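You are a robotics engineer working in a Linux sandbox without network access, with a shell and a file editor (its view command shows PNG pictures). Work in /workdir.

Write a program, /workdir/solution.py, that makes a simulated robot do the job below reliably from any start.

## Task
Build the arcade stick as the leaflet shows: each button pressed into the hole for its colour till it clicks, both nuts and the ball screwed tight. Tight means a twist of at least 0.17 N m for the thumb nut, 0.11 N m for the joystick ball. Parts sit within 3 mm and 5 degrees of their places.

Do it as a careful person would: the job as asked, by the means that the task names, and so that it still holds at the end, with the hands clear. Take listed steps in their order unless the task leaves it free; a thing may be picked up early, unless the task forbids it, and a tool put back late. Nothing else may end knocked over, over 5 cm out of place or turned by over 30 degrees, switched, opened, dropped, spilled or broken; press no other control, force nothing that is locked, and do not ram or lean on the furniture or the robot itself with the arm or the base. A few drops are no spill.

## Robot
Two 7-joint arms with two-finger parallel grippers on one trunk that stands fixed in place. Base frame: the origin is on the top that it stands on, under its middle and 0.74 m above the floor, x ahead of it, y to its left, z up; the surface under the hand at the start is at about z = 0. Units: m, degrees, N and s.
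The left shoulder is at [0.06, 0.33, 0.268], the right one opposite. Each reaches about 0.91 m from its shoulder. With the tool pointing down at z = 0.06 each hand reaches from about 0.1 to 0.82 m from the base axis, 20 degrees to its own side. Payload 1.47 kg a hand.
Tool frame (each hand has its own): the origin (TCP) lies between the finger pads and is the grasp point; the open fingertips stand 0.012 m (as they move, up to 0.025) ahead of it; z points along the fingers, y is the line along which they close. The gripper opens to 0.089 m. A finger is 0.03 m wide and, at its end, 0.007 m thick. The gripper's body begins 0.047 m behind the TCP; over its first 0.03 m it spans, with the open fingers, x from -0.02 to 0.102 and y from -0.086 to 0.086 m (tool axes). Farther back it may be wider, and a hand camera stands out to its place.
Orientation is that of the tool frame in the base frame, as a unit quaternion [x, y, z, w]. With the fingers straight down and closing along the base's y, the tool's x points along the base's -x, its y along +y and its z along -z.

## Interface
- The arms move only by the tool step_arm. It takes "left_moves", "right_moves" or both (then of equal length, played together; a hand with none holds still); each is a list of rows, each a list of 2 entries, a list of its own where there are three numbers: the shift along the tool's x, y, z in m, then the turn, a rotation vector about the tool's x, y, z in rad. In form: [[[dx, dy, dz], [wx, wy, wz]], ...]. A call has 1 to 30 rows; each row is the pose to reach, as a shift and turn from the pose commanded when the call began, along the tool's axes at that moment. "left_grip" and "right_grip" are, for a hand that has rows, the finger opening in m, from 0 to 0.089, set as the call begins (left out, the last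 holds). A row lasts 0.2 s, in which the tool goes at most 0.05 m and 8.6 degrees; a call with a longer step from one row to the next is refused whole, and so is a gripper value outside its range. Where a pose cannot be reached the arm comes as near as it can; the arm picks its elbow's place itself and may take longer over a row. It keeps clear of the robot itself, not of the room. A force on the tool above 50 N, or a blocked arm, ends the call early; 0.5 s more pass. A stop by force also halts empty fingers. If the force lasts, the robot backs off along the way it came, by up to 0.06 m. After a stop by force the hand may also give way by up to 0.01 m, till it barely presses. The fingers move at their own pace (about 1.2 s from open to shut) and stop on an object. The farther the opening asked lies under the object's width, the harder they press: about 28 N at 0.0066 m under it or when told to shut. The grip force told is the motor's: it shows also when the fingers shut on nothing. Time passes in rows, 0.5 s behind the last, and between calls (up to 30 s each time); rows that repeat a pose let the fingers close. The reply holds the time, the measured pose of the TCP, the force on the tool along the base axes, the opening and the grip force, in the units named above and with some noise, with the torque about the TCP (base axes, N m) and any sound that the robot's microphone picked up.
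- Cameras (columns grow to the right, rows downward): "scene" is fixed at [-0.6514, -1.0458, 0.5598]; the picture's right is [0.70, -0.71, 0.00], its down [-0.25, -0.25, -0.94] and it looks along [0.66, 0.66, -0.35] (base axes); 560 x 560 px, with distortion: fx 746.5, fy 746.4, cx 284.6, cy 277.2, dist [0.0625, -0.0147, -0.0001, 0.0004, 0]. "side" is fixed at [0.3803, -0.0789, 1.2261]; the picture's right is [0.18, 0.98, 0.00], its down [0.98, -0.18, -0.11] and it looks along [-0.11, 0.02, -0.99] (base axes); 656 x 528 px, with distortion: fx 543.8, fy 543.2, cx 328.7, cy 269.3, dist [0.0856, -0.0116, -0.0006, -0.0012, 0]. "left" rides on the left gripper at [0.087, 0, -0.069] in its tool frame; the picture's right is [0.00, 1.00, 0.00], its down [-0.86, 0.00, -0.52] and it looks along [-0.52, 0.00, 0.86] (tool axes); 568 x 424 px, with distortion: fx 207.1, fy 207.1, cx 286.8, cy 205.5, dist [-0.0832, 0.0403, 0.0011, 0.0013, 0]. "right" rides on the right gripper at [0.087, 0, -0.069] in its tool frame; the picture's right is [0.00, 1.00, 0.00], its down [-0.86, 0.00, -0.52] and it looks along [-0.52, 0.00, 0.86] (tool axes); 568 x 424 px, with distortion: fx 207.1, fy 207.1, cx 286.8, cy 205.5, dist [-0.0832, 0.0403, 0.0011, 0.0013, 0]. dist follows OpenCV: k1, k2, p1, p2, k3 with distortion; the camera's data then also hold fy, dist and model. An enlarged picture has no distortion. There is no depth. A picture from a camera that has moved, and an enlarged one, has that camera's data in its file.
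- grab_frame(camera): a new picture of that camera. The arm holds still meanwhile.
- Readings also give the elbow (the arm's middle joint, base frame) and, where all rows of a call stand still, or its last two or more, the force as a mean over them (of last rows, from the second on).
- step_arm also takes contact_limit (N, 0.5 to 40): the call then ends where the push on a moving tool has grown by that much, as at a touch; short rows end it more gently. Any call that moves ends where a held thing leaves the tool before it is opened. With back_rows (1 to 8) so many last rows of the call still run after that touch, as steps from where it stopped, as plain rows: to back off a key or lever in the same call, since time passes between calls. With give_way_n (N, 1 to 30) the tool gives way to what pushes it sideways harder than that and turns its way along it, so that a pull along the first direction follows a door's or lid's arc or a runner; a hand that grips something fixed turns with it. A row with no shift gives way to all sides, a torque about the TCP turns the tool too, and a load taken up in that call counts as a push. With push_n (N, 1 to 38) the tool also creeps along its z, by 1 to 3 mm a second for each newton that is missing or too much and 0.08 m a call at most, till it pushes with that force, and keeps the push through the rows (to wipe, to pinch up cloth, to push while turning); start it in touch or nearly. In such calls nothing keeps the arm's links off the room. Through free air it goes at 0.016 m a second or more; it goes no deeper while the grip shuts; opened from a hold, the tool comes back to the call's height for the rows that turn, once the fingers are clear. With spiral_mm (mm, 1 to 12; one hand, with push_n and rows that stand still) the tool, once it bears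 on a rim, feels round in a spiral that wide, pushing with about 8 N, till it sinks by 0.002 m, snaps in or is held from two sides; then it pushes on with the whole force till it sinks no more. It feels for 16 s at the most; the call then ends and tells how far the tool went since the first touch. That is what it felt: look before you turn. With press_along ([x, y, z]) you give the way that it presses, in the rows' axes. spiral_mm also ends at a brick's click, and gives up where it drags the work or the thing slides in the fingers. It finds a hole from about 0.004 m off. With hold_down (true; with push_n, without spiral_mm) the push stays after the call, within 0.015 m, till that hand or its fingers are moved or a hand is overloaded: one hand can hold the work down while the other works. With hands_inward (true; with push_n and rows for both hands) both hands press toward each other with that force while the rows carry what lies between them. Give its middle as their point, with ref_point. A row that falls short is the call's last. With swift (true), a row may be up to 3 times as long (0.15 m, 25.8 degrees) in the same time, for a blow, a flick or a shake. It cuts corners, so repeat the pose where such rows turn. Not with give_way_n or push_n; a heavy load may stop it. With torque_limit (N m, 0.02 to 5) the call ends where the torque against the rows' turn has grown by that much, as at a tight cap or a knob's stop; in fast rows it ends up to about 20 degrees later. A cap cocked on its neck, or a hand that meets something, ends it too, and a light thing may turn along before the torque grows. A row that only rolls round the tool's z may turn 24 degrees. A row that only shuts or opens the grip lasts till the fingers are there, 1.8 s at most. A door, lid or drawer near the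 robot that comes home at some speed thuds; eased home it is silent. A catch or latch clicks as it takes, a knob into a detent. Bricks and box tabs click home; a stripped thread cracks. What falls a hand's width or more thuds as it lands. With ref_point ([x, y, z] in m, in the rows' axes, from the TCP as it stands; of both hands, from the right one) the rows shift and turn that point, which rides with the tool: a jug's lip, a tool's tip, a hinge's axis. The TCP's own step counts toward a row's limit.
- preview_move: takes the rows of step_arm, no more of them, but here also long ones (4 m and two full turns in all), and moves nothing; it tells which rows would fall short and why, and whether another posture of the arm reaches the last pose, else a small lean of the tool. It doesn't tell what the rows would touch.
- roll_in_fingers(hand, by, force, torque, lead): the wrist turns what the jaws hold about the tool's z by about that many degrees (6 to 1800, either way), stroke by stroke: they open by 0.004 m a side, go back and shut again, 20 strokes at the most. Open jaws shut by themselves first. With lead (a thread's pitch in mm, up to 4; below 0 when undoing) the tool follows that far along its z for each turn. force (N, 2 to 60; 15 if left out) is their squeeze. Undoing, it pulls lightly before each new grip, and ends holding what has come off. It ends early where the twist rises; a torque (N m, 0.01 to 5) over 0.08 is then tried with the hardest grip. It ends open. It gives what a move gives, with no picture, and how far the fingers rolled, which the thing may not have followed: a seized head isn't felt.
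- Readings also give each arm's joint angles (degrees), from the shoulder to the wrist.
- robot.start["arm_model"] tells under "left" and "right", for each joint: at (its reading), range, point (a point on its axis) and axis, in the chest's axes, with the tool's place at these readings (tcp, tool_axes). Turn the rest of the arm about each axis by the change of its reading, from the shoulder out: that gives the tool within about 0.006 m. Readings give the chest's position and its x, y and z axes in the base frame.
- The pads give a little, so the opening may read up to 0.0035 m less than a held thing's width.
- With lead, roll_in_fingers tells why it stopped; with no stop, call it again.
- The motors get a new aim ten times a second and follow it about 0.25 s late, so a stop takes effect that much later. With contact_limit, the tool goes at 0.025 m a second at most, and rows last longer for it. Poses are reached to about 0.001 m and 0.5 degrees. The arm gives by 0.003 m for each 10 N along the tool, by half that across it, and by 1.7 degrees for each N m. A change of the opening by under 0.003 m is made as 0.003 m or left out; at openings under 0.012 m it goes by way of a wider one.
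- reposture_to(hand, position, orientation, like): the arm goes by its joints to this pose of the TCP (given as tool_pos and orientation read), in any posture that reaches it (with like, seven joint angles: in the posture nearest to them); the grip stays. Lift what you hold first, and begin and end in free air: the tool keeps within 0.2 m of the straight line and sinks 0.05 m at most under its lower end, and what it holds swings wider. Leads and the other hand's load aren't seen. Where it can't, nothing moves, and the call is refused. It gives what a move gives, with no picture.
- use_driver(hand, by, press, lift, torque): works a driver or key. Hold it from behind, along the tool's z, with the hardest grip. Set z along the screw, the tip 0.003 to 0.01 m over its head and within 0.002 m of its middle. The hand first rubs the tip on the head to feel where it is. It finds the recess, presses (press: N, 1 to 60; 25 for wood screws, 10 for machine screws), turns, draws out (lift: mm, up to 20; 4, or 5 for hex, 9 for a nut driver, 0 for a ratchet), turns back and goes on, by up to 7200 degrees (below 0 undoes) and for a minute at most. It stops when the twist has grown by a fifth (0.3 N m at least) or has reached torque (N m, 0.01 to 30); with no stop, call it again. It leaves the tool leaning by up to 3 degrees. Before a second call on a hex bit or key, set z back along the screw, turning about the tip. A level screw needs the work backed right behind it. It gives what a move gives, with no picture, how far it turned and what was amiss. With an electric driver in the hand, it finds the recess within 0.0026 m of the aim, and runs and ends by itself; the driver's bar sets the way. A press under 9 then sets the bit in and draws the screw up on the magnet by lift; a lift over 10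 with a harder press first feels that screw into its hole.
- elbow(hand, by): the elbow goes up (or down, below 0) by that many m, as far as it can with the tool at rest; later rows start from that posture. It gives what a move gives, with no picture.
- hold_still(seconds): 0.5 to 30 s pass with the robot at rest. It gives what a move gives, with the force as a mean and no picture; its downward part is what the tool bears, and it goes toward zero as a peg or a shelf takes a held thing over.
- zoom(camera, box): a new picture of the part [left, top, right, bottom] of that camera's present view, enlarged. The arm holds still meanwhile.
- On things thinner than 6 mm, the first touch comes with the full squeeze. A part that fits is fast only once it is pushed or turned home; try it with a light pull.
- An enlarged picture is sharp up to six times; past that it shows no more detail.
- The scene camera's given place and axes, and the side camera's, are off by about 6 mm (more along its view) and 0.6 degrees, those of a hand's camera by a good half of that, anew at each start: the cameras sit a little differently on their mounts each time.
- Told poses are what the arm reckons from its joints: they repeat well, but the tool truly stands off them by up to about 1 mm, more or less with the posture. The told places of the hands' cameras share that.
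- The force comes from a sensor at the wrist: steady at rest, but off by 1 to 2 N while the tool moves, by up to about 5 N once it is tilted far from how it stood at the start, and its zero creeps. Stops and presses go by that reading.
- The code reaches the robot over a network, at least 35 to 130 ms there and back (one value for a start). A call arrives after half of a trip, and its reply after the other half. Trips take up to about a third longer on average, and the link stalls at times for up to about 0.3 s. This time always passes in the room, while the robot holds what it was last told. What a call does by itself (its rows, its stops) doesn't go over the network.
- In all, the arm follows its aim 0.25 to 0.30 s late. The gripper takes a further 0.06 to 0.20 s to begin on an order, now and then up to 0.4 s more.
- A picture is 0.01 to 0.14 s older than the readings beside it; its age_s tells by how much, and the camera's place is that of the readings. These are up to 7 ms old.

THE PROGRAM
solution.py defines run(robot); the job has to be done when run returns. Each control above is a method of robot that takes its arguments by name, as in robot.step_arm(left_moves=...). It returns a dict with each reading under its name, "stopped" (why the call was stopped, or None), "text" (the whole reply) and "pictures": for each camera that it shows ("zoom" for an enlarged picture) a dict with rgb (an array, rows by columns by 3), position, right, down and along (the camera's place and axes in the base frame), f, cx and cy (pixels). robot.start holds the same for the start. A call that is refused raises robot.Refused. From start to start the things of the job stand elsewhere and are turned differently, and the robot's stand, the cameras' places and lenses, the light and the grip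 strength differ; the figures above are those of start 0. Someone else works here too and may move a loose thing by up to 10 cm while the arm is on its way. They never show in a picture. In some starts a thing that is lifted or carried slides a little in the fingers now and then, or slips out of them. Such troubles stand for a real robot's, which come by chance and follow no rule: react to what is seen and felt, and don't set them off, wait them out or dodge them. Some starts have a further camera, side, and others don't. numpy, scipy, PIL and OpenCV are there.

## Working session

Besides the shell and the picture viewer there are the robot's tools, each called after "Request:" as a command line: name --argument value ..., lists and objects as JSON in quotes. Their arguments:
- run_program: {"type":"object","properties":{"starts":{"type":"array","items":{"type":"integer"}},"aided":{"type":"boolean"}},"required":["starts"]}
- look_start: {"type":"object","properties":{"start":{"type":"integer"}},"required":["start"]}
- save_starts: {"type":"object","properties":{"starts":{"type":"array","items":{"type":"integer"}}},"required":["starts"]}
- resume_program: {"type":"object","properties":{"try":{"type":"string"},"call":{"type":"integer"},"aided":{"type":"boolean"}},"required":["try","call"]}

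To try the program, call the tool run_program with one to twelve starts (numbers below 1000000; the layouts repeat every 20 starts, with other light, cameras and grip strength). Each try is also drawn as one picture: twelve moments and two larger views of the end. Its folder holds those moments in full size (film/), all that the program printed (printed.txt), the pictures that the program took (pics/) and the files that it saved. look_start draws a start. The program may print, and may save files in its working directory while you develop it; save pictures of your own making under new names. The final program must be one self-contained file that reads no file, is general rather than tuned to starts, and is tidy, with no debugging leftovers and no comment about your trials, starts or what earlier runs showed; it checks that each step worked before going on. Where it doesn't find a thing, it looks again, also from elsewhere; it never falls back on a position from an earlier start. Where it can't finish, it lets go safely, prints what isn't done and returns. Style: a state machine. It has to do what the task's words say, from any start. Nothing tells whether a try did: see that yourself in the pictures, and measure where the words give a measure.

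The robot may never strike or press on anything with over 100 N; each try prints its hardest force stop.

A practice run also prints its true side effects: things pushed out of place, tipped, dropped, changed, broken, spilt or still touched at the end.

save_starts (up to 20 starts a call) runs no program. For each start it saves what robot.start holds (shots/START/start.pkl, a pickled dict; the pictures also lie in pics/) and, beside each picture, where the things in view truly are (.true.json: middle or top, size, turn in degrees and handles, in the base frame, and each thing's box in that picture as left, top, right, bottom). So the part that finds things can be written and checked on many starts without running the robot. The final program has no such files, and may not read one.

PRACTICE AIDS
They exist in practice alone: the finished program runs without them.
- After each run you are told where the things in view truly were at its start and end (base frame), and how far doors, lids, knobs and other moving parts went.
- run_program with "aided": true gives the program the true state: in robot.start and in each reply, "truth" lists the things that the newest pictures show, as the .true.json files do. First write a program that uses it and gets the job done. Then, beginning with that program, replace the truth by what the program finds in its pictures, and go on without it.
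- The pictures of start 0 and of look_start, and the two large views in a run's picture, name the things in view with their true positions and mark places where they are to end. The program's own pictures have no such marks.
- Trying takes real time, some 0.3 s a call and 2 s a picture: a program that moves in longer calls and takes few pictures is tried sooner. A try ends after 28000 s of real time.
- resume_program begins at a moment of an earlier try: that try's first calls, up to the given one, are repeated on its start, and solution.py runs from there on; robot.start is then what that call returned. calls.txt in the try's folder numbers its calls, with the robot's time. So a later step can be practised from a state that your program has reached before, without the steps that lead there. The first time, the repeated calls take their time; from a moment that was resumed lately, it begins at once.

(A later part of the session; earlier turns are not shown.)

```bash
cd /workdir && cat src/s2_models.py src/s3_arm.py
```

```text
# ---------------------------------------------------------------- what tells a part from its background
# Each contrast is higher on the part, and scaled so that a step of 1 is the weakest true edge.

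TABLE_RGB = np.array([160.0, 132.0, 92.0])
HUES = {"wood": (0.17, 0.01), "grey": (0.02, 0.005), "orange": (0.44, -0.025), "red": (0.40, -0.18),
        "teal": (-0.24, 0.14), "green": (-0.04, 0.20), "navy": (-0.15, -0.03), "purple": (-0.08, -0.15)}


def chroma(rgb):
    """Warmth and greenness, which don't change with shade."""
    return rgb @ np.float32([[1, -0.5], [0, 1], [-1, -0.5]]) / (rgb.sum(axis=-1, keepdims=True) + 12)


def hue_masks(rgb):
    nearest = np.argmin(np.linalg.norm(chroma(rgb)[..., None, :] - np.float32(list(HUES.values())), axis=-1), axis=-1)
    return {name: nearest == k for k, name in enumerate(HUES)}


def tinted(name):
    return lambda rgb: -np.linalg.norm(chroma(rgb) - HUES[name], axis=-1) / 0.04


def grey(rgb):
    return -chroma(rgb)[..., 0] / 0.02


def bright(rgb):
    return np.log(rgb.mean(axis=-1) + 8) / 0.06


def dark(rgb):
    return -bright(rgb)


def darkest(rgb):
    """Like dark, but blind to the edges of shadows next to a black part."""
    level = dark(rgb)
    return np.maximum(level, level.max(axis=-1, keepdims=True) - 8)


def any_change(rgb):
    """For edges that may go either way."""
    return np.concatenate([chroma(rgb) / 0.02, bright(rgb)[..., None]], axis=-1)


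# ---------------------------------------------------------------- the kit
# The case and the panel share their axes: x runs from the joystick to the buttons, y toward START.

def box(x, y, length, width, z0, z1, count=12):
    return Box(*np.array([x, y, length, width, z0, z1]) * MM, count)


def cylinder(x, y, diameter, z0, z1, count=32):
    return Cylinder(*np.array([x, y, diameter, z0, z1]) * MM, count)


SHAFT_AT = (-85, -8)
STUDS_AT = [(-122, 62), (122, -62)]
START_AT = (-35, 52)
BUTTONS_AT = [(-15, 5), (23, 20), (61, 20), (99, 14), (-15, -35), (23, -20), (61, -20), (99, -26)]
FLOOR_Z, RAIL_Z, RIM_Z, PANEL_Z, STUD_Z = 8, 11, 46, 50, 60

CASE = box(0, 0, 280, 160, 0, RIM_Z, (30, 16))
CASE_INSIDE = box(0, 0, 268, 148, FLOOR_Z, RIM_Z, (30, 16))
POSTS = [cylinder(*at, 16, FLOOR_Z, RIM_Z) for at in STUDS_AT]
RAILS = [box(40, y, 140.6, 4.7, FLOOR_Z, RAIL_Z, (20, 1)) for y in (18.5, -29.5)]
POCKET = box(*SHAFT_AT, 61.4, 61.4, FLOOR_Z, 17, 10)
POCKET_INSIDE = box(*SHAFT_AT, 55, 55, FLOOR_Z, 17, 10)


def over_the_rim(edges, eye):
    """Keeps the edges inside the case that its walls don't hide."""
    ray = eye - edges.points
    crossing = edges.points + ray * ((CASE.z1 - edges.points[:, 2]) / ray[:, 2])[:, None]
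    return edges.where(CASE_INSIDE.covers(crossing, -2 * MM) & ~hidden(edges.points, eye, POSTS))


def case_model(eye):
    rim = CASE.ring(CASE.z1)
    rim.where(np.sum(rim.outward * (eye - rim.points), axis=1) < 0)
    black = [POCKET.outline(eye), POCKET_INSIDE.outline(eye, True)] + [rail.outline(eye) for rail in RAILS]
    return ([rim.shown_by(grey), CASE_INSIDE.ring(CASE.z1, True).shown_by(bright)]
            + [over_the_rim(edges, eye).shown_by(darkest) for edges in black])


PLATE = box(0, 0, 280, 160, -4, 0, (30, 18))
HOLES = {at: cylinder(*at, size, -4, 0, int(size)) for size, places in
         ((30.2, BUTTONS_AT), (24, [START_AT]), (22, [SHAFT_AT]), (7.5, STUDS_AT)) for at in places}


def panel_model(eye):
    """The panel's frame lies in its upper face."""
    return [edges.shown_by(tinted("navy"))
            for edges in [PLATE.outline(eye)] + [hole.outline(eye, True) for hole in HOLES.values()]]


CARD = box(0, 0, 144, 76, 0, 1.6, (24, 14))
CARD_HOLES = [cylinder(x, 28, 6, 0, 1.6, 16) for x in (-62, 62)]
BLOCK = box(0, 0, 32, 16, 1.6, 13.6, (8, 4))


def board_model(eye):
    green = tinted("green")
    card = [CARD.outline(eye)] + [hole.outline(eye, True) for hole in CARD_HOLES]
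    return ([edges.where(~hidden(edges.points, eye, [BLOCK])).shown_by(green) for edges in card]
            + [BLOCK.outline(eye).shown_by(lambda rgb: -green(rgb))])


BODY = box(0, 0, 54, 54, 0, 36.5, 14)
SHAFT = [cylinder(0, 0, 9, 36.5, 69), cylinder(0, 0, 6, 69, 78)]


def joystick_model(eye):
    """A black box with a thin metal top."""
    top = BODY.ring(BODY.z1)
    front = np.sum(top.outward * (eye - top.points), axis=1) > 0
    return [top.where(~front & ~hidden(top.points, eye, SHAFT)).shown_by(any_change),
            BODY.ring(BODY.z1 - 1.5 * MM).where(front).shown_by(bright),
            BODY.ring(BODY.z0).where(front).shown_by(darkest), BODY.flanks(eye).shown_by(darkest),
            SHAFT[0].flanks(eye).shown_by(any_change)]


def round_model(solids, contrast, bore=None):
    """The outline of a turned part, with the mouth of its bore."""
    def model(eye):
        mouth = [] if bore is None else [bore.ring(bore.z1, True).shown_by(any_change)]
        return silhouette(solids, eye, contrast) + mouth
    return model


def button_solids(size):
    """The body, the flange and the cap of a button for a hole of that size."""
    return [cylinder(0, 0, size - 0.6, 5.2, 21), cylinder(0, 0, size + 3, 21, 24.4), cylinder(0, 0, size - 5.2, 24.4, 30)]


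def button_model(size, hue):
    solids = button_solids(size)

    def model(eye):
        facing = np.sum(solids[2].rim()[1] * eye[:2], axis=1) > 0
        rims = [solid.ring(solid.z1).where(facing).shown_by(any_change) for solid in solids[1:]]
        return silhouette(solids, eye, tinted(hue)) + rims
    return model


NUT = cylinder(0, 0, 24.7, 0, 13, 50)
NUT_BORE = cylinder(0, 0, 6.6, 0, 13, 16)
SLEEVE = cylinder(0, 0, 14, 0, 30, 24)
SLEEVE_BORE = cylinder(0, 0, 10, 0, 30, 16)
WASHER = cylinder(0, 0, 38, 0, 2.5, 48)
WASHER_BORE = cylinder(0, 0, 15, 0, 2.5, 24)
BALL_RADIUS = 17.35 * MM
BALL_CENTRE = UP * 16 * MM


def nut_model(eye):
    """Only its top shows: its sides mirror the table."""
    return [NUT.ring(NUT.z1).shown_by(any_change), NUT_BORE.ring(NUT.z1, True).shown_by(any_change)]


def ball_model(eye):
    toward = unit(eye - BALL_CENTRE)
    across = unit(np.cross(toward, [0.6, 0.8, 0.01]))
    angle = np.arange(48)[:, None] * 2 * np.pi / 48
    outward = np.cos(angle) * across + np.sin(angle) * np.cross(toward, across)
    sine = BALL_RADIUS / np.linalg.norm(eye - BALL_CENTRE)
    points = BALL_CENTRE + BALL_RADIUS * (sine * toward + np.sqrt(1 - sine ** 2) * outward)
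    return [Edges(points, np.cross(toward, outward), outward, tinted("red"), points[:, 2] > 1 * MM)]


@dataclass(eq=False)
class Kind:
    """A kind of part. Its frame lies in its foot; lengths without a unit are in mm."""
    name: str
    hue: str
    model: object
    hull: list
    width: float  # between the fingers
    opening: float  # of the fingers as they come
    tips: float  # height of the fingertips over its foot
    symmetry: int = 15  # a turn that leaves it the same
    rests: tuple = (0,)  # heights that it is commonly found at

    def skin(self):
        return np.concatenate([solid.skin() for solid in self.hull])


def button_kind(name, hue, size):
    return Kind(name, hue, button_model(size, hue), button_solids(size), size - 6, 45, 25)


BOARD = Kind("board", "green", board_model, [CARD, BLOCK], 16, 34, 4, 360)
JOYSTICK = Kind("joystick", "grey", joystick_model, [BODY] + SHAFT, 54, 75, 20, 90)
PANEL = Kind("panel", "navy", panel_model, [PLATE], 0, 0, 0, 360)
THUMB_NUT = Kind("thumb nut", "grey", nut_model, [NUT], 24.5, 45, 4.5, rests=(0, 8))
START = button_kind("start button", "red", 24)
BUTTONS = {hue: button_kind(f"{hue} button".replace("grey", "white"), hue, 30) for hue in ("orange", "teal", "purple", "grey")}
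SHAFT_SLEEVE = Kind("sleeve", "red", round_model([SLEEVE], tinted("red"), SLEEVE_BORE), [SLEEVE], 14, 40, 15, rests=(0, 8))
DUST_WASHER = Kind("washer", "red", round_model([WASHER], tinted("red"), WASHER_BORE), [WASHER], 38, 55, -1, rests=(0, 18))
BALL = Kind("ball", "red", ball_model, [cylinder(0, 0, 34.7, 0, 33.4)], 34, 55, 8)
SMALL_KINDS = [THUMB_NUT, START, *BUTTONS.values(), SHAFT_SLEEVE, DUST_WASHER, BALL]
TIGHT = {THUMB_NUT: 0.25, BALL: 0.17}  # N m, half as much again as the least that is tight


@dataclass(eq=False)
class Part:
    kind: Kind
    pose: Pose

    @property
    def body(self):
        return self.pose, self.kind.hull

    def skin(self):
        return self.pose(self.kind.skin())


def seat(kind, at, z):
    """A part in its place, in the case's frame."""
    return Part(kind, Pose(np.array([*at, z]) * MM))


def leaflet_steps(hues):
    """All parts in their seats, in the leaflet's order."""
    return ([seat(BOARD, (40, 0), RAIL_Z), seat(JOYSTICK, SHAFT_AT, FLOOR_Z), seat(PANEL, (0, 0), PANEL_Z)]
            + [seat(THUMB_NUT, at, PANEL_Z) for at in STUDS_AT]
            + [seat(START, START_AT, PANEL_Z - 21)]
            + [seat(BUTTONS[hue], at, PANEL_Z - 21) for hue, at in zip(hues, BUTTONS_AT)]
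            + [seat(SHAFT_SLEEVE, SHAFT_AT, 44.5), seat(DUST_WASHER, SHAFT_AT, PANEL_Z), seat(BALL, SHAFT_AT, 78)])


# ---------------------------------------------------------------- kinematics

TOOL_DOWN = np.diag([-1.0, 1.0, -1.0])


def tool_at(p, yaw, lean=0.0):
    """The tool pointing down with its camera looking toward yaw; lean tips the wrist that way, camera on top."""
    return Pose(p, about_z(yaw) @ rotation([0, np.radians(lean), 0]) @ TOOL_DOWN)


def tool_yaw(tool):
    return heading(tool.R[:, 1]) - 90


class Chain:
    """The kinematics of one arm. Angles are in degrees."""

    def __init__(self, model, chest):
        self.zero = np.array(model["at"], float)
        self.limits = np.array(model["range"], float) + np.outer([8, 8, 8, 0, 8, 8, 8], [1, -1])
        self.points = chest(model["point"])
        self.axes = unit(np.array(model["axis"], float)) @ chest.R.T
        self.tool = chest @ Pose(model["tcp"], Rotation.from_matrix(np.array(model["tool_axes"]).T).as_matrix())
        self.shoulder = self.points[1]

    def forward(self, q):
        """The tool's pose, and a point on each joint's axis and the axis."""
        R, p = np.eye(3), np.zeros(3)
        points, axes = np.empty((7, 3)), np.empty((7, 3))
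        for i, angle in enumerate(np.radians(q - self.zero)):
            points[i], axes[i] = R @ self.points[i] + p, R @ self.axes[i]
            R = R @ rotation(self.axes[i] * angle)
            p = points[i] - R @ self.points[i]
        return Pose(p, R) @ self.tool, points, axes

    def follow(self, target, q, free):
        """The posture next to q that reaches target by the free joints, or None."""
        q = np.array(q, float)
        for _ in range(30):
            tool, points, axes = self.forward(q)
            error = np.concatenate([target.p - tool.p, 0.3 * cv2.Rodrigues(target.R @ tool.R.T)[0][:, 0]])
            size = np.linalg.norm(error)
            if size < 0.8 * MM:
                return q
            jacobian = np.vstack([np.cross(axes, tool.p - points).T, 0.3 * axes.T]) * free
            step = jacobian.T @ np.linalg.solve(jacobian @ jacobian.T + 1e-4 * np.eye(6), error * min(1, 0.1 / size))
            q += np.degrees(step)
        return None

    def settle(self, target, q, fixed):
        """The posture of q's sort that reaches target with one joint fixed, if it is within the joints' ranges."""
        q = np.array(q, float)
        tool = self.forward(q)[0]
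        turn = heading(target([0, 0, -0.2]) - self.shoulder) - heading(tool([0, 0, -0.2]) - self.shoulder)
        q[0] = wrap(turn) * self.axes[0, 2]
        tool, _, axes = self.forward(q)
        q[6] = wrap(tool_yaw(target) - tool_yaw(tool)) * np.sign(axes[6, 2])
        q = self.follow(target, q, np.arange(7) != fixed)
        if q is not None:
            q[6] = wrap(q[6])
            if np.all((self.limits[:, 0] < q) & (q < self.limits[:, 1])):
                return q
        return None

    def posture(self, target, swing=0):
        """The elbow up, or swung aside by that angle; close to the base the wrist is turned over. None: no reach."""
        q = self.settle(target, [0, 0, swing, 120, 0, 60, 0], 2)
        if q is None and gap(target.p, self.shoulder) < 0.23 and target.R[2, 2] < -0.99:
            over = [self.settle(target, [0, -20, 0, 160, side * 155, -35, 0], 4) for side in (1, -1)]
            return min((q for q in over if q is not None), key=lambda q: abs(q[6]), default=None)
        return q


def between(a, b, share):
    return Pose(a.p + (b.p - a.p) * share, a.R @ rotation(rotation_vector(a.R.T @ b.R) * share))


def difference(a, b):
    """The distance and the angle between two poses."""
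    return np.linalg.norm(a.p - b.p), np.degrees(np.linalg.norm(rotation_vector(a.R.T @ b.R)))


# ---------------------------------------------------------------- one arm and its camera

class Trouble(Exception):
    """Something did not go as meant; the step has to be taken up again."""


ROW_SECONDS = 0.2


class Arm:
    """Moves one arm and keeps track of the pose that it was last told, its aim."""

    def __init__(self, robot, name):
        self.robot, self.name, self.reply = robot, name, robot.start
        chest = Pose(robot.start["chest position"], np.array(robot.start["chest axes"]).T)
        self.chain = Chain(robot.start["arm_model"][name], chest)
        self.base = self.chain.shoulder * [1, 1, 0]
        self.aim = self.tool
        self.parked = False
        self.mount = np.zeros(6)
        self.gains = np.ones(3)
        self.lens = View(robot.start["pictures"][name], OPEN)

    def reading(self, key):
        return np.array(self.reply[f"{self.name}_{key}"], float)

    @property
    def tool(self):
        return Pose(self.reading("tool_pos"), Rotation.from_quat(self.reading("orientation")).as_matrix())

    @property
    def width(self):
        return float(self.reading("width"))

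    @property
    def holds(self):
        return self.width > 5 * MM and self.reading("finger_force") > 8

    def call(self, control, **arguments):
        try:
            reply = getattr(self.robot, control)(**arguments)
        except self.robot.Refused as refusal:
            raise Trouble(f"{control} was refused: {refusal}")
        if f"{self.name}_tool_pos" in reply:
            self.reply = reply
        return reply

    def rows(self, poses):
        steps = [self.aim.inverse() @ pose for pose in poses]
        return {f"{self.name}_moves": [[step.p.tolist(), rotation_vector(step.R).tolist()] for step in steps]}

    def play(self, poses, grip=None, **options):
        """One call of rows; tells whether the tool went all the way."""
        if grip is not None:
            options[f"{self.name}_grip"] = float(np.clip(grip, 0, OPEN))
        reply = self.call("step_arm", **self.rows(poses), **options)
        distance, angle = difference(self.tool, poses[-1])
        arrived = not reply["stopped"] and "push_n" not in options and distance < 4 * MM and angle < 3
        self.aim = poses[-1] if arrived else self.tool
        return arrived

    def glide(self, path, speed=0.15, **options):
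        """Goes straight from pose to pose; tells whether it got to the last."""
        poses = []
        for start, end in zip([self.aim] + path, path):
            distance, angle = difference(start, end)
            count = max(1, int(np.ceil(max(distance / (speed * ROW_SECONDS), angle / 8.2))))
            poses += [between(start, end, (k + 1) / count) for k in range(count)]
        poses.append(path[-1])
        return all(self.play(poses[k:k + 21], **options) for k in range(0, len(poses), 21))

    def move(self, *path, **options):
        if not self.glide(list(path), **options):
            raise Trouble(f"the {self.name} hand was stopped short: {self.reply['stopped'] or 'out of reach'}")

    def feel(self, target, force):
        """Goes slowly toward target till it is there or touches something; tells whether it got there."""
        return self.glide([target], contact_limit=force)

    def can_follow(self, path):
        picked = np.unique(np.linspace(0, len(path) - 1, 30).round().astype(int))
        return "fall short" not in self.call("preview_move", **self.rows([path[k] for k in picked]))["text"]

    def grip(self, opening):
        self.play([self.aim] * 3, opening)

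    def reposture(self, target, posture=None):
        posture = self.chain.posture(target) if posture is None else posture
        if posture is None:
            raise Trouble(f"the {self.name} arm has no posture for its place")
        reply = self.call("reposture_to", hand=self.name, position=target.p.tolist(),
                          orientation=Rotation.from_matrix(target.R).as_quat().tolist(), like=posture.tolist())
        distance, angle = difference(self.tool, target)
        if reply["stopped"] or distance > 4 * MM or angle > 3:
            self.aim = self.tool
            raise Trouble(f"the {self.name} arm did not get to its place: {reply['stopped']}")
        self.aim = target

    def polar(self, azimuth, radius, z, turn=0.0, lean=0.0):
        """A pose round the arm's own base; with no turn the camera is outboard."""
        return tool_at(self.base + about_z(azimuth)[:, 0] * radius + UP * z, azimuth + 180 + turn, lean)

    def bearing(self, tool):
        """The azimuth, radius and turn of a pose round the arm's own base."""
        azimuth = heading(tool.p - self.base)
        return azimuth, gap(tool.p, self.base), wrap(tool_yaw(tool) - azimuth - 180)

    def look(self):
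        return View(self.call("grab_frame", camera=self.name)["pictures"][self.name], self.width, self.mount, self.gains)

    def zoom(self, points, margin):
        """An enlarged picture that takes in these points and a margin round them."""
        local = (self.tool @ CAMERA_IN_TOOL).nudged(self.mount).inverse()(np.reshape(points, (-1, 3)))
        pixels, size = self.lens.pixels(local), self.lens.size
        spare = (margin * self.lens.focal[0] / np.maximum(local[:, 2], 0.02))[:, None]
        low, high = (pixels - spare).min(axis=0), (pixels + spare).max(axis=0)
        extent = size * np.clip(((high - low) / size).max(), 1 / 6, 0.95)
        corner = np.clip((low + high - extent) / 2, 0, size - extent)
        reply = self.call("zoom", camera=self.name, box=[int(v) for v in (*corner, *(corner + extent))])
        return View(reply["pictures"]["zoom"], self.width, self.mount, self.gains)
```

```bash
cd /workdir && cat src/s4_see.py src/s5_scene.py
```

```text
# ---------------------------------------------------------------- finding things in pictures

class Grid:
    """Square cells on the table; rows run along y and columns along x."""

    def __init__(self, low, high, step):
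        self.low, self.step = np.array(low[:2], float), step
        self.xy = np.stack(np.meshgrid(*(np.arange(a, b, step) for a, b in zip(low[:2], high[:2]))), axis=-1)

    def points(self, z=0.0):
        return np.dstack([self.xy, np.full(self.xy.shape[:2], z)])

    def place(self, column, row):
        return self.low + np.array([column, row]) * self.step

    def picture(self, view, z):
        """What the view shows of the level plane at height z, and which cells it sees."""
        points = self.points(z)
        return view.colours(view.project(points)), view.sees(points)

    def read(self, image, points):
        cell = np.round((points[..., :2] - self.low) / self.step).astype(int)
        return image[np.clip(cell[..., 1], 0, len(image) - 1), np.clip(cell[..., 0], 0, image.shape[1] - 1)]


def disc(radius):
    return cv2.getStructuringElement(cv2.MORPH_ELLIPSE, (2 * int(radius) + 1,) * 2)


def find_case(view, near=None):
    """The empty case, by the black rails and pocket on its floor."""
    centre, reach = (view.pose.p, 0.42) if near is None else (near.p, 0.17)
    grid = Grid(centre - reach, centre + reach, 2 * MM)
    rgb, seen = grid.picture(view, 11 * MM)
    lines = cv2.morphologyEx(np.log(rgb.mean(axis=-1) + 8), cv2.MORPH_BLACKHAT, disc(4))
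    lines = cv2.GaussianBlur(np.minimum(lines, 0.6) * seen, (0, 0), 1.2)
    cells = Grid((-0.124, -0.124), (0.125, 0.125), grid.step).points()
    best = (-1.0, None)
    for yaw in np.arange(0, 360, 3) if near is None else near.yaw + np.arange(-3, 4, 1.5):
        local = cells @ about_z(yaw)
        black = POCKET.covers(local) & ~POCKET_INSIDE.covers(local) | RAILS[0].covers(local) | RAILS[1].covers(local)
        floor = np.float32(CASE_INSIDE.covers(local, -14 * MM))
        pattern = cv2.GaussianBlur(np.float32(black), (0, 0), 1.2)
        pattern = (pattern - np.average(pattern, weights=floor)) * floor
        energy = cv2.matchTemplate(lines ** 2, floor, cv2.TM_CCORR) + 5
        score = cv2.matchTemplate(lines, pattern / np.linalg.norm(pattern), cv2.TM_CCORR) / np.sqrt(energy)
        _, top, _, cell = cv2.minMaxLoc(score)
        if top > best[0]:
            best = (top, flat(*grid.place(*cell) - cells[0, 0, :2], 0, yaw))
    fit = fit_model(case_model, best[1], [view], freedom((6, 6, 10), (0, 0, 4)))
    return fit.pose if fit.support > 0.75 and fit.count > 150 else None


def measure_mount(views, near):
    """The camera's offset on its mount and the case's pose, from views of the case from all sides."""
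    seen = [(view, find_case(view, near)) for view in views]
    seen = [(view, pose) for view, pose in seen if pose is not None]
    if len(seen) < 4:
        raise Trouble("the case is not seen from enough sides")
    equations = np.concatenate([np.hstack([-view.told.R, np.eye(3)[:, :2]]) for view, _ in seen])
    x = np.linalg.lstsq(equations, np.concatenate([pose.p for _, pose in seen]), rcond=None)[0]
    fit = fit_model(case_model, flat(*x[3:], 0, seen[0][1].yaw), [view for view, _ in seen],
                    freedom((5, 5, 0), (0, 0, 3)), 2.5 * MM, mount=np.concatenate([x[:3], np.zeros(3)]))
    if fit.support < 0.7:
        raise Trouble("the views of the case don't agree")
    return fit.mount, fit.pose


def table_gains(views, case):
    """The gains that give the table round the case its standard colour."""
    grid = Grid(case.p - [0.15, 0.35, 0], case.p + [0.25, 0.35, 0], 5 * MM)
    rgb = np.concatenate([rgb[seen] for rgb, seen in (grid.picture(view, 0.0) for view in views)])
    r, g, b = rgb.T
    wood = rgb[(r > g) & (g > b) & (b < 0.75 * r) & (r > 60)]
    shares = np.median(wood / wood.mean(axis=1, keepdims=True), axis=0)
    return TABLE_RGB / (shares * np.median(wood))


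def patches(view, hue, z, radius=0.45):
    """The outlines, as rectangles (pose, length, width), of what has this hue in the plane at height z."""
    grid = Grid(view.pose.p - radius, view.pose.p + radius, 2 * MM)
    rgb, seen = grid.picture(view, z)
    mask = cv2.morphologyEx(np.uint8(hue_masks(rgb)[hue] & seen), cv2.MORPH_OPEN, disc(2))
    found = []
    for outline in cv2.findContours(mask, cv2.RETR_EXTERNAL, cv2.CHAIN_APPROX_SIMPLE)[0]:
        centre, (a, b), angle = cv2.minAreaRect(outline)
        found.append((flat(*grid.place(*centre), z, angle + 90 * (b > a)), max(a, b) * grid.step, min(a, b) * grid.step))
    return found


def best_fit(model, guesses, views, sigma, reach):
    return max((fit_model(model, guess, views, sigma, reach) for guess in guesses), key=lambda fit: fit.count,
               default=Fit(Pose(), 0.0, 0))


def either_way(pose):
    return [pose, pose @ flat(0, 0, 0, 180)]


def find_panel(view):
    guesses = [guess for pose, length, width in patches(view, "navy", 28 * MM)
               if 0.25 < length < 0.31 and 0.14 < width < 0.18 for guess in either_way(pose)]
    return best_fit(panel_model, guesses, [view], freedom((8, 8, 5), (0, 0, 5)), 8 * MM)


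def find_board(view):
    guesses = [guess for pose, length, width in patches(view, "green", 8 * MM)
               if 0.125 < length < 0.165 and 0.06 < width < 0.09 for guess in either_way(pose)]
    return best_fit(board_model, guesses, [view], freedom((8, 8, 8), (8, 8, 5)), 8 * MM)



def woodiness(rgb):
    """Above zero for wood and below it for paper, metal and plastic; glare cools both."""
    return chroma(rgb)[..., 0] - 0.2 + 0.00065 * rgb.mean(axis=-1)


def wood_mask(rgb):
    rough = cv2.morphologyEx(np.log(rgb.mean(axis=-1) + 8), cv2.MORPH_GRADIENT, disc(2)) > 0.3
    rgb = cv2.GaussianBlur(rgb, (0, 0), 0.8)
    return (woodiness(rgb) > 0.01) & np.all(np.abs(chroma(rgb)) < [0.36, 0.04], axis=-1) & ~rough


def blobs(view, bodies, radius=0.42):
    """Patches of one hue amid wood that are not these bodies, as (hue, place, area in square mm)."""
    grid = Grid(view.pose.p - radius, view.pose.p + radius, 2 * MM)
    rgb, seen = grid.picture(view, 15 * MM)
    free = seen & ~behind(grid.points(15 * MM), view.pose.p, bodies)
    masks = hue_masks(rgb)
    plain = masks["grey"] | masks["wood"]
    masks["wood"] = plain & (woodiness(rgb) > 0)
    masks["grey"] = plain & ~masks["wood"]
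    for hue in ("orange", "teal", "purple", "red", "grey"):
        count, labels, stats, centres = cv2.connectedComponentsWithStats(
            cv2.morphologyEx(np.uint8(masks[hue] & free), cv2.MORPH_OPEN, disc(2)))
        for k in range(1, count):
            area = stats[k, cv2.CC_STAT_AREA] * 4
            if not {"red": 100, "grey": 250}.get(hue, 500) < area < (5000 if hue == "grey" else 2000):
                continue
            blob = np.uint8(labels == k)
            ring = cv2.dilate(blob, disc(6)) > cv2.dilate(blob, disc(2))
            if seen[ring].mean() > 0.9 and masks["wood"][ring].mean() > 0.4:
                yield hue, np.append(grid.place(*centres[k]), 15 * MM), area


def identify(hue, place, area, view):
    """The part that an enlarged view shows at a blob, or None."""
    kinds = [JOYSTICK] if area > 2000 else [kind for kind in SMALL_KINDS if kind.hue == hue]
    found = []
    for kind in kinds:
        for rest in kind.rests:
            middle = {THUMB_NUT: 13, DUST_WASHER: 2, JOYSTICK: 25}.get(kind, 17)
            foot = view.on_plane(view.project(place), (rest + middle) * MM)[:2]
            for yaw in range(0, 90, 15) if kind is JOYSTICK else [0]:
                sigma = freedom((6, 6, 2), (0, 0, 10 if kind is JOYSTICK else 0))
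                fit = fit_model(kind.model, flat(*foot, rest * MM, yaw), [view], sigma, 6 * MM)
                found.append((fit.support * (fit.count > 20), Part(kind, fit.pose)))
    support, part = max(found, key=lambda entry: entry[0])
    return part if support > 0.65 else None


def leaflet_plans(view):
    """The corners of each dark patch with teal in it that may be the leaflet's plan of the panel."""
    level = view.rgb.mean(axis=-1)
    dark_print = (level < 0.5 * cv2.morphologyEx(level, cv2.MORPH_CLOSE, np.ones((71, 71)))) & (woodiness(view.rgb) < 0)
    teal = hue_masks(view.rgb)["teal"]
    mask = cv2.morphologyEx(np.uint8(dark_print | teal), cv2.MORPH_OPEN, disc(1))
    for outline in cv2.findContours(mask, cv2.RETR_EXTERNAL, cv2.CHAIN_APPROX_SIMPLE)[0]:
        x, y, width, height = cv2.boundingRect(outline)
        corners = view.on_plane(cv2.boxPoints(cv2.minAreaRect(outline)), 50 * MM)
        if (cv2.contourArea(outline) > 1000 and teal[y:y + height, x:x + width].sum() > 10
                and gap(corners[0], corners[2]) < 0.25 and view.sees(corners).all()):
            yield corners


def read_plan(view):
    """The hues of the buttons, in the order of BUTTONS_AT, from an enlarged view of the plan; or None."""
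    level = np.uint8(np.clip(cv2.GaussianBlur(view.rgb, (0, 0), 1.5).mean(axis=-1), 0, 255))
    mask = cv2.morphologyEx(cv2.threshold(level, 0, 1, cv2.THRESH_BINARY_INV | cv2.THRESH_OTSU)[1], cv2.MORPH_OPEN, disc(5))
    plate = np.float32([[-140, 80], [140, 80], [140, -80], [-140, -80]])
    ring = Cylinder(0, 0, 12, 0, 0, 12).rim()[0]
    spots = np.float32([ring + at for at in [SHAFT_AT, START_AT] + BUTTONS_AT])
    for outline in cv2.findContours(mask, cv2.RETR_EXTERNAL, cv2.CHAIN_APPROX_SIMPLE)[0]:
        hull = cv2.convexHull(outline)
        quad = np.float32(cv2.approxPolyDP(hull, 0.04 * cv2.arcLength(hull, True), True)[:, 0])
        for turn in range(4) if len(quad) == 4 else []:
            pixels = cv2.perspectiveTransform(spots, cv2.getPerspectiveTransform(plate, np.roll(quad, turn, axis=0)))
            masks = hue_masks(view.colours(pixels))
            hues = [next((hue for hue in masks if masks[hue][k].mean() > 0.8), None) for k in range(len(spots))]
            if hues[:2] == ["red", "red"] and all(hues.count(hue) == 2 for hue in BUTTONS):
                return hues[2:]
    return None


# ---------------------------------------------------------------- what stands where

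LEVELS = np.array([0, 10, 20, 30, 40, 50, 65, 80, 100, 125, 150, 200]) * MM
ARM_BASE = [cylinder(0, 0, 130, 0, 15), cylinder(0, 0, 100, 0, 350), box(-75, 0, 70, 70, 0, 70)]
POLE = [cylinder(0, 0, 110, 0, 15), box(-30, 0, 130, 60, 0, 70), cylinder(0, 0, 40, 0, 900)]
CASE_HULL = ([box(0, 0, 280, 160, 0, FLOOR_Z)] + POSTS + [cylinder(*at, 6, RIM_Z, STUD_Z) for at in STUDS_AT]
             + [box(137 * side, 0, 6, 160, 0, RIM_Z) for side in (1, -1)]
             + [box(0, 77 * side, 280, 6, 0, RIM_Z) for side in (1, -1)])


class Scene:
    """The case, the loose and the seated parts, and a bound on the height of everything else."""

    def __init__(self, bases):
        self.grid = Grid((-0.25, -1.1), (0.95, 1.1), 4 * MM)
        self.heights = np.full(self.grid.xy.shape[:2], LEVELS[-1])
        self.table = np.zeros(self.heights.shape, bool)
        self.room = None
        self.robot = [(Pose(base), ARM_BASE) for base in bases] + [(Pose(), POLE)]
        for body in self.robot:
            self.erase(*body)
        self.case = None
        self.loose = []
        self.seated = []

    def carve(self, view):
        """Nothing is higher than a ray that reaches the wood."""
        pixels = np.stack(np.meshgrid(*(np.arange(0, size, 4) + 1.5 for size in view.size)), axis=-1)
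        clear = cv2.resize(np.uint8(view.sees(view.on_plane(pixels, 0))), view.size, interpolation=cv2.INTER_NEAREST)
        wood = cv2.erode(np.uint8(wood_mask(view.rgb)) & cv2.erode(clear, disc(4)), disc(1))
        table = wood & (chroma(cv2.GaussianBlur(view.rgb, (0, 0), 1.5))[..., 1] > 0.003)
        for z in LEVELS:
            pixels = np.float32(view.project(self.grid.points(z)))
            free = cv2.remap(wood, pixels, None, cv2.INTER_NEAREST) > 0
            self.heights[free] = np.minimum(self.heights[free], z)
            if z == 0:
                self.table |= cv2.remap(table, pixels, None, cv2.INTER_NEAREST) > 0
        self.room = None

    def erase(self, pose, solids):
        """A known body takes the place of the heights round it."""
        local = pose.inverse()(self.grid.points(pose.p[2]))
        for solid in solids:
            self.heights[solid.covers(local, 20 * MM)] = 0
        self.room = None

    def add(self, part):
        self.loose = [other for other in self.loose if gap(other.pose.p, part.pose.p) > 15 * MM] + [part]
        self.erase(*part.body)

    def assembly(self):
        """The bodies of the parts in their seats."""
        return [(self.case @ part.pose, part.kind.hull) for part in self.seated]

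    def bodies(self, but=None):
        return (self.robot + [(self.case, CASE_HULL)] + self.assembly()
                + [part.body for part in self.loose if part is not but])

    def clearance(self, points, bodies):
        """How far each set of points, along the last but one axis, is from the bodies and from unknown things."""
        if self.room is None:
            self.room = np.dstack([cv2.distanceTransform(np.uint8(self.heights < z), cv2.DIST_L2, 3)
                                   for z in LEVELS[1:]]) * self.grid.step
        unknown = np.maximum(self.grid.read(self.room, points), points[..., 2:] - LEVELS[1:]).min(axis=-1)
        known = np.full(unknown.shape, 0.1)
        for pose, solids in bodies:
            near = np.linalg.norm(points[..., :2] - pose.p[:2], axis=-1) < 0.22
            local = pose.inverse()(points[near])
            for solid in solids:
                known[near] = np.minimum(known[near], solid.distance(local))
        return known.min(axis=-1), unknown.min(axis=-1)

    def free_places(self, radius):
        """Places on the bare table with that much room round them, and how much more they have."""
        free = self.table & (self.heights == 0)
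        for pose, solids in self.bodies():
            local = pose.inverse()(self.grid.points(pose.p[2]))
            for solid in solids:
                free &= ~solid.covers(local)
        room = cv2.distanceTransform(np.uint8(free), cv2.DIST_L2, 3)[::5, ::5] * self.grid.step - radius
        return self.grid.points()[::5, ::5][room > 0], room[room > 0]
```

```bash
cd /workdir && cat src/s6_plan.py && cat build.py dev.py exp.py
```

```text
# ---------------------------------------------------------------- which arm takes a part how, and by which way

PANEL_HOLE_PAIRS = [((-15, 5), (61, -20)), ((-15, 5), (23, -20)), ((-15, 5), (-15, -35)), ((-15, -35), (23, 20))]
RELAY_COST = 3.0
THREAD_STROKE = 160


@dataclass
class Grasp:
    """The tool's pose in the part's frame, and the fingers' opening round the part and on it."""
    tool: Pose
    opening: float
    width: float
    cost: float = 0.0
    can_seat: bool = True
    swing: float = 0.0


@dataclass
class Move:
    arm: Arm
    grasp: Grasp
    start: Pose
    goal: Pose
    cost: float
    seats: bool = True


def grasps(kind):
    if kind is PANEL:
        for pair in PANEL_HOLE_PAIRS:
            for a, b in (np.array(pair) * MM, np.array(pair[::-1]) * MM):
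                span = gap(a, b)
                corner = tool_at([*(a + b) / 2, -10.5 * MM], heading(b - a) + 90, 45)
                tool = corner @ Pose([15 * MM, 0, -fingertips(span - 30 * MM)])
                for swing in (0, 30, -30, 60, -60):
                    yield Grasp(tool, span - 9 * MM, span - 22 * MM, 0.05 / span + abs(swing) / 60, True, swing)
        return
    width, opening = kind.width * MM, kind.opening * MM
    for yaw in (0, 180) if kind is BOARD else (0,):
        for lean in (0, -20, 25):
            tips = max(kind.tips, 0.3 * abs(lean) + (4 if kind is BOARD else 1)) if lean else kind.tips
            tool = tool_at(UP * tips * MM, yaw, lean) @ Pose([0, 0, -fingertips(width)])
            yield Grasp(tool, opening, width, 0.5 * bool(lean), not lean)
    if kind is BOARD:
        for yaw in (90, 270):
            yield Grasp(tool_at(UP * (kind.tips * MM + fingertips(32 * MM)), yaw), 50 * MM, 32 * MM, 0.5)


def release_opening(kind, grasp):
    """Just wide enough to let go."""
    return grasp.opening - 3 * MM if kind is PANEL else grasp.width + (12 if kind in (BOARD, JOYSTICK) else 7) * MM


def ramp(value, scale):
    return max(0.0, value / scale) ** 2


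class Planner:
    def __init__(self, arms, scene):
        self.arms, self.scene = arms, scene
        self.failed = []

    def other(self, arm):
        return next(other for other in self.arms if other is not arm)

    def distance_cost(self, arm, point):
        radius, apart = gap(point, arm.base), gap(point, self.other(arm).base)
        return ramp(0.22 - radius, 0.05) + ramp(0.125 - radius, 0.004) + ramp(radius - 0.55, 0.06) + ramp(0.26 - apart, 0.035)

    def strain(self, arm, tool, swing):
        """How awkward a pose is for an arm."""
        wrist = tool([0, 0, -0.2])
        cost = self.distance_cost(arm, wrist)
        q = None if cost > 12 else arm.chain.posture(tool, swing)
        if q is None:
            return np.inf
        tried = [difference(tool, pose) for who, pose in self.failed if who is arm]
        return cost + (q[5] < -15) + (q[6] / 150) ** 4 + sum(4.0 for distance, angle in tried if distance < 25 * MM and angle < 20)

    def best_turn(self, arm, kind, grasp, pose, bodies, turn=None):
        """The cost and the best of the poses that are the same to the part; turn is the hand's wanted turn."""
        poses = [pose @ flat(0, 0, 0, yaw) for yaw in range(0, 360, kind.symmetry)]
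        tools = [pose @ grasp.tool for pose in poses]
        skin = gripper_skin(grasp.opening)
        known, unknown = self.scene.clearance(np.array([tool(skin) for tool in tools]), bodies)
        costs = 4 * np.exp(-known / (3 * MM)) + 4 * np.exp(-unknown / (12 * MM))
        if turn is not None:
            costs += [((arm.bearing(tool)[2] - turn) / 20) ** 2 for tool in tools]
        best = (np.inf, pose)
        for k in np.argsort(costs):
            if costs[k] < best[0]:
                best = min(best, (costs[k] + self.strain(arm, tools[k], grasp.swing), poses[k]), key=lambda entry: entry[0])
        return best

    def moves(self, part, goal, seats, arms):
        """The ways of bringing a part to goal in one grip."""
        kind, bodies = part.kind, self.scene.bodies(but=part)
        for arm in arms:
            for grasp in grasps(kind):
                if seats and not grasp.can_seat:
                    continue
                first, start = self.best_turn(arm, kind, grasp, part.pose, bodies)
                if np.isfinite(first):
                    slim = replace(grasp, opening=release_opening(kind, grasp))
                    turn = THREAD_STROKE / 2 if seats and kind in TIGHT else None
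                    second, end = self.best_turn(arm, kind, slim, goal, bodies, turn)
                    if np.isfinite(second) and (kind is not PANEL or self.same_posture(arm, grasp, start, end)):
                        yield Move(arm, grasp, start, end, first + second + grasp.cost, seats)

    @staticmethod
    def same_posture(arm, grasp, start, end):
        """Whether the wrist needn't turn over between the two."""
        a, b = (arm.chain.posture(pose @ grasp.tool, grasp.swing) for pose in (start, end))
        return abs(a[2] - b[2]) < 20 and abs(a[4] - b[4]) < 130 and abs(a[6] - b[6]) < 170

    def rest_for(self, part, arm, then):
        """A free place where arm can put the part down and then can take it up."""
        size = np.linalg.norm(part.kind.skin()[:, :2], axis=1).max()
        places, room = self.scene.free_places(size + 20 * MM)
        costs = [self.distance_cost(arm, place) + self.distance_cost(then, place) + ramp(0.05 - spare, 0.03)
                 + gap(place, part.pose.p) + gap(place, self.scene.case.p) for place, spare in zip(places, room)]
        return flat(*places[np.argmin(costs)], self.scene.case.yaw) if costs else None

    def plan(self, part, seat):
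        """The best next move for a part on its way to its seat."""
        options = list(self.moves(part, seat, True, self.arms))
        if part.kind is not PANEL and min((move.cost for move in options), default=np.inf) > RELAY_COST:
            then = min(self.arms, key=lambda arm: self.distance_cost(arm, seat.p))
            for arm in self.arms:
                rest = self.rest_for(part, arm, then)
                if rest is None:
                    continue
                moved = Part(part.kind, rest)
                onward = min((move.cost for move in self.moves(moved, seat, True, [then])), default=np.inf)
                for move in self.moves(part, rest, False, [arm]):
                    move.cost += RELAY_COST + onward
                    options.append(move)
        return min((move for move in options if np.isfinite(move.cost)), key=lambda move: move.cost, default=None)

    def route(self, arm, start, end, skin, bodies):
        """Poses that lead round the arm's base from start to end, with these points clear of everything."""
        direct = self.raised(self.sweep(arm, start, end, 0.0, 1.0), skin, bodies)
        detour = self.raised(self.sweep(arm, start, end, 0.26, 0.40), skin, bodies)
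        peaks = [max(pose.p[2] for pose in path) for path in (direct, detour)]
        return (direct if peaks[0] < peaks[1] + 30 * MM else detour) + [end]

    def sweep(self, arm, start, end, inner, outer):
        """In or out to a ring between these radii, round it, and on to end; a leaning tool turns the short way."""
        (azimuth0, radius0, turn0), (azimuth1, radius1, turn1) = arm.bearing(start), arm.bearing(end)
        if start.R[2, 2] > -0.8:
            turn1 = turn0 + azimuth0 - azimuth1 + wrap(tool_yaw(end) - tool_yaw(start))
        leans = [Pose(R=about_z(-tool_yaw(pose)) @ pose.R) for pose in (start, end)]
        ring0, ring1 = np.clip([radius0, radius1], inner, outer)
        knots = np.array([[azimuth0, radius0, turn0, 0], [azimuth0, ring0, turn0, 0],
                          [azimuth1, ring1, turn1, 1], [azimuth1, radius1, turn1, 1]])
        poses = [start]
        for a, b in zip(knots, knots[1:]):
            change = np.abs(b - a)
            count = int(np.ceil(max(change[0] / 3, change[1] / 0.025, (change[0] + change[2]) / 8, 3 * change[3])))
            for azimuth, radius, turn, share in np.linspace(a, b, count + 1)[1:]:
                place = arm.polar(azimuth, radius, start.p[2] + (end.p[2] - start.p[2]) * share).p
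                poses.append(Pose(place, about_z(azimuth + 180 + turn) @ between(*leans, share).R))
        return poses

    def raised(self, poses, skin, bodies):
        """The poses, lifted over all that is in the way and over any loose part that may have been moved there."""
        points = np.array([pose(skin) for pose in poses])
        floor = max((part.skin()[:, 2].max() for part in self.scene.loose), default=0.0) + 10 * MM
        lift = np.maximum(floor - points[..., 2].min(axis=1), 0)
        blocked = np.ones(len(poses), bool)
        for _ in range(14):
            known, unknown = self.scene.clearance(points[blocked] + (lift[blocked, None] * UP)[:, None], bodies)
            blocked[blocked] = (known < 12 * MM) | (unknown < 15 * MM)
            if not blocked.any():
                break
            lift[blocked] += 10 * MM
        heights = np.array([pose.p[2] for pose in poses]) + lift
        apart = np.maximum(np.abs(np.arange(len(poses))[:, None] - np.arange(len(poses))) - 1, 0)
        heights = (heights - 15 * MM * apart).max(axis=1)
        return [pose.raised(height - pose.p[2]) for pose, height in zip(poses, heights)]
"""build.py [exp|dev|final] [run_dir call]: concatenates the sources into solution.py"""
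import sys,glob,pickle,base64,zlib,os
mode=sys.argv[1]
parts=sorted(glob.glob('src/s[1-6]*.py' if mode=='exp' else 'src/s*.py'))+(['exp.py'] if mode=='exp' else [])+([] if mode=='final' else ['dev.py'])
s=''.join(open(f).read() for f in parts)
if len(sys.argv)>2:
    d=sys.argv[2]; st={'call':int(sys.argv[3])}
    first=[f for f in sorted(glob.glob('runs/*_start'+d.rstrip('/').split('_start')[1]+'/start.pkl'))][0]
    start=pickle.load(open(first,'rb')); start['pictures']={h:start['pictures'][h] for h in('left','right')}
    for p in start['pictures'].values(): p['rgb']=p['rgb']*0
    st['start']=start
    for f in glob.glob(d+'/state*.pkl'):
        pass
    f=f'{d}/state{int(sys.argv[3]):04d}.pkl'
    if os.path.exists(f): st['state']=open(f,'rb').read()
    s=s.replace('STATE = None','STATE = pickle.loads(zlib.decompress(base64.b64decode(%r)))'%base64.b64encode(zlib.compress(pickle.dumps(st))))
open('solution.py','w').write(s); compile(s,'solution.py','exec'); print(len(s.split('\n')),'lines')


# ---- development wrapper (not part of the final program)
import pickle, base64, zlib, traceback
STATE = None
class Logged:
    def __init__(s, robot):
        s._r = robot; s.Refused = robot.Refused; s.start = dict(robot.start); s.n = 0; s.f = open('log.txt', 'w'); s.t = s.start.get('t', 0)
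        if STATE:
            first = STATE['start']; s.n = STATE['call']
            s.start = {**first, **{k: v for k, v in s.start.items() if k != 'pictures'}, 'pictures': first['pictures']}
        global LOG; LOG = s
    def note(s, *a):
        print(*a, file=s.f); s.f.flush()
    def __getattr__(s, name):
        def call(**k):
            s.n += 1
            h = k.get('hand') or k.get('camera') or ('left' if 'left_moves' in k else 'right')
            opts = {a: (round(b, 4) if isinstance(b, float) else b) for a, b in k.items() if a not in ('hand', 'camera', 'left_moves', 'right_moves', 'position', 'orientation', 'like', 'box')}
            try: r = getattr(s._r, name)(**k)
            except s.Refused as e:
                s.note(f'#{s.n} {name} {h} REFUSED {e}'); raise
            s.t = r.get('t', s.t)
            if name in ('grab_frame', 'zoom'):
                p = dict(r['pictures']['zoom' if name == 'zoom' else h]); del p['rgb']; p['hand'] = h; p['width'] = s.last[h+'_width']
                s.note(f'#{s.n} {s.t:.0f}s {name} {h}')
                PICS[s.n] = p
                cv2.imwrite(f'p{s.n:04d}.png', r['pictures']['zoom' if name == 'zoom' else h]['rgb'][..., ::-1])
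                return r
            extra = [l for l in r['text'].split('\n') if not l.startswith(('left_', 'right_', 'chest', 't:', 'left joints', 'right joints'))]
            if h+'_tool_pos' in r:
                s.last = r
                f = lambda v, d: ','.join(f'{x:.{d}f}' for x in v)
                s.note(f"#{s.n} {s.t:.0f}s {name[:4]} {h[0]} {opts or ''} p {f(np.array(r[h+'_tool_pos'])*1e3, 1)} q {f(r[h+'_joint angles'], 0)} F {f(r[h+'_ft_force'], 1)} T {f(r[h+'_torque'], 2)} w {r[h+'_width']*1e3:.1f}/{r[h+'_finger_force']:.0f}", *[e.replace('the force on the tool changed by as much as was asked', 'TOUCH').split('; the commanded pose')[0] for e in (extra or [r['stopped'] or ''])])
            else: s.note(f'#{s.n} {name} {h}', *extra)
            return r
        return call
PICS = {}
def note(*a): LOG.note('>>', *a)
np.set_printoptions(suppress=True)
def mm(p): return np.round(np.asarray(p)*1e3, 2)
def show(T): return f'{mm(T.p)} yaw {T.yaw:.2f} tilt {T.tilt:.2f}'
_run = run
def run(robot):
    r = Logged(robot); r.last = r.start
    if not STATE: pickle.dump({k: v for k, v in robot.start.items() if k != 'truth'}, open('start.pkl', 'wb'))
    try: _run(r)
    except Exception: print(traceback.format_exc()[-900:]); r.note(traceback.format_exc())
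    finally: pickle.dump(PICS, open('pics.pkl', 'wb'))

def go(a, T): a.reposture(T, a.chain.upright(T))
def run(robot):
    L, R = Arm(robot, 'left'), Arm(robot, 'right'); scene = Scene([L.base, R.base])
    for a in (R, L):
        a.move(Pose(a.polar(heading(a.aim.p-a.base), min(0.38, gap(a.aim.p, a.base)), 0.33).p, a.aim.R))
    go(R, R.polar(-65, .38, .33))
    for az in (-65, -35, -80):
        go(L, L.polar(az, .36, .33, 0, 22)); case = find_case(L.look())
        if case: break
    park = {L: L.polar(np.degrees(np.arcsin(np.clip((case.p[1]+.45-.33)/.38, -.1, .95))), .38, .33), R: R.polar(-65, .38, .33)}
    hues = None; big = {}
    for a in (L, R):
        d = case.p-a.base; r = np.clip(gap(case.p, a.base), .27, .56); vs = []
        for turn, z in ((0, .24), (120, .24), (60, .15), (-60, .15), (-120, .24)):
            go(a, a.polar(heading(d), r, z, turn)); vs.append(a.look())
        a.mount, case = measure_mount(vs, case); a.gains = table_gains(vs[0], case); scene.case = case
        note(a.name, 'mount', mm(a.mount[:3]), np.degrees(a.mount[3:]).round(2), show(case), a.gains)
        s = 1 if a is L else -1
        for az in range(-75, 101, 25):
            T = a.polar(s*az, .36, .33, 0, 22)
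            if abs(T.p[1]-case.p[1]) > .55: continue
            go(a, T); v = a.look(); scene.carve(v)
            for kind, find in ((PANEL, find_panel), (BOARD, find_board)):
                if kind not in big:
                    f = find(v)
                    if f.support > .6: big[kind] = f; scene.add(Part(kind, f.pose)); note(kind.name, show(f.pose), f.support)
            for c in leaflet_plans(v) if hues is None else []:
                hues = hues or read_plan(a.zoom(c, 8*MM)); note('plan', hues)
            for hue, p, area in blobs(v, scene.robot+[(case, CASE_HULL)]+[q.body for q in scene.loose if q.kind in big]):
                if p[0] < -.08 or min(gap(p, b.base) for b in (L, R)) > .72: continue
                if any(q.kind.hue == hue and gap(q.pose.p, p) < .02+.015*(q.kind is JOYSTICK) for q in scene.loose): continue
                part = identify(hue, p, area, a.zoom(p, (40+25*(area > 2000))*MM)); note('blob', hue, mm(p), area, part and (part.kind.name, show(part.pose)))
                if part: scene.add(part)
        go(a, park[a])
    pickle.dump(({a.name: (a.mount, a.gains) for a in (L, R)}, (case.p, case.R)), open('cal.pkl', 'wb'))
    import collections
    print(hues, dict(collections.Counter(q.kind.name for q in scene.loose)))
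```

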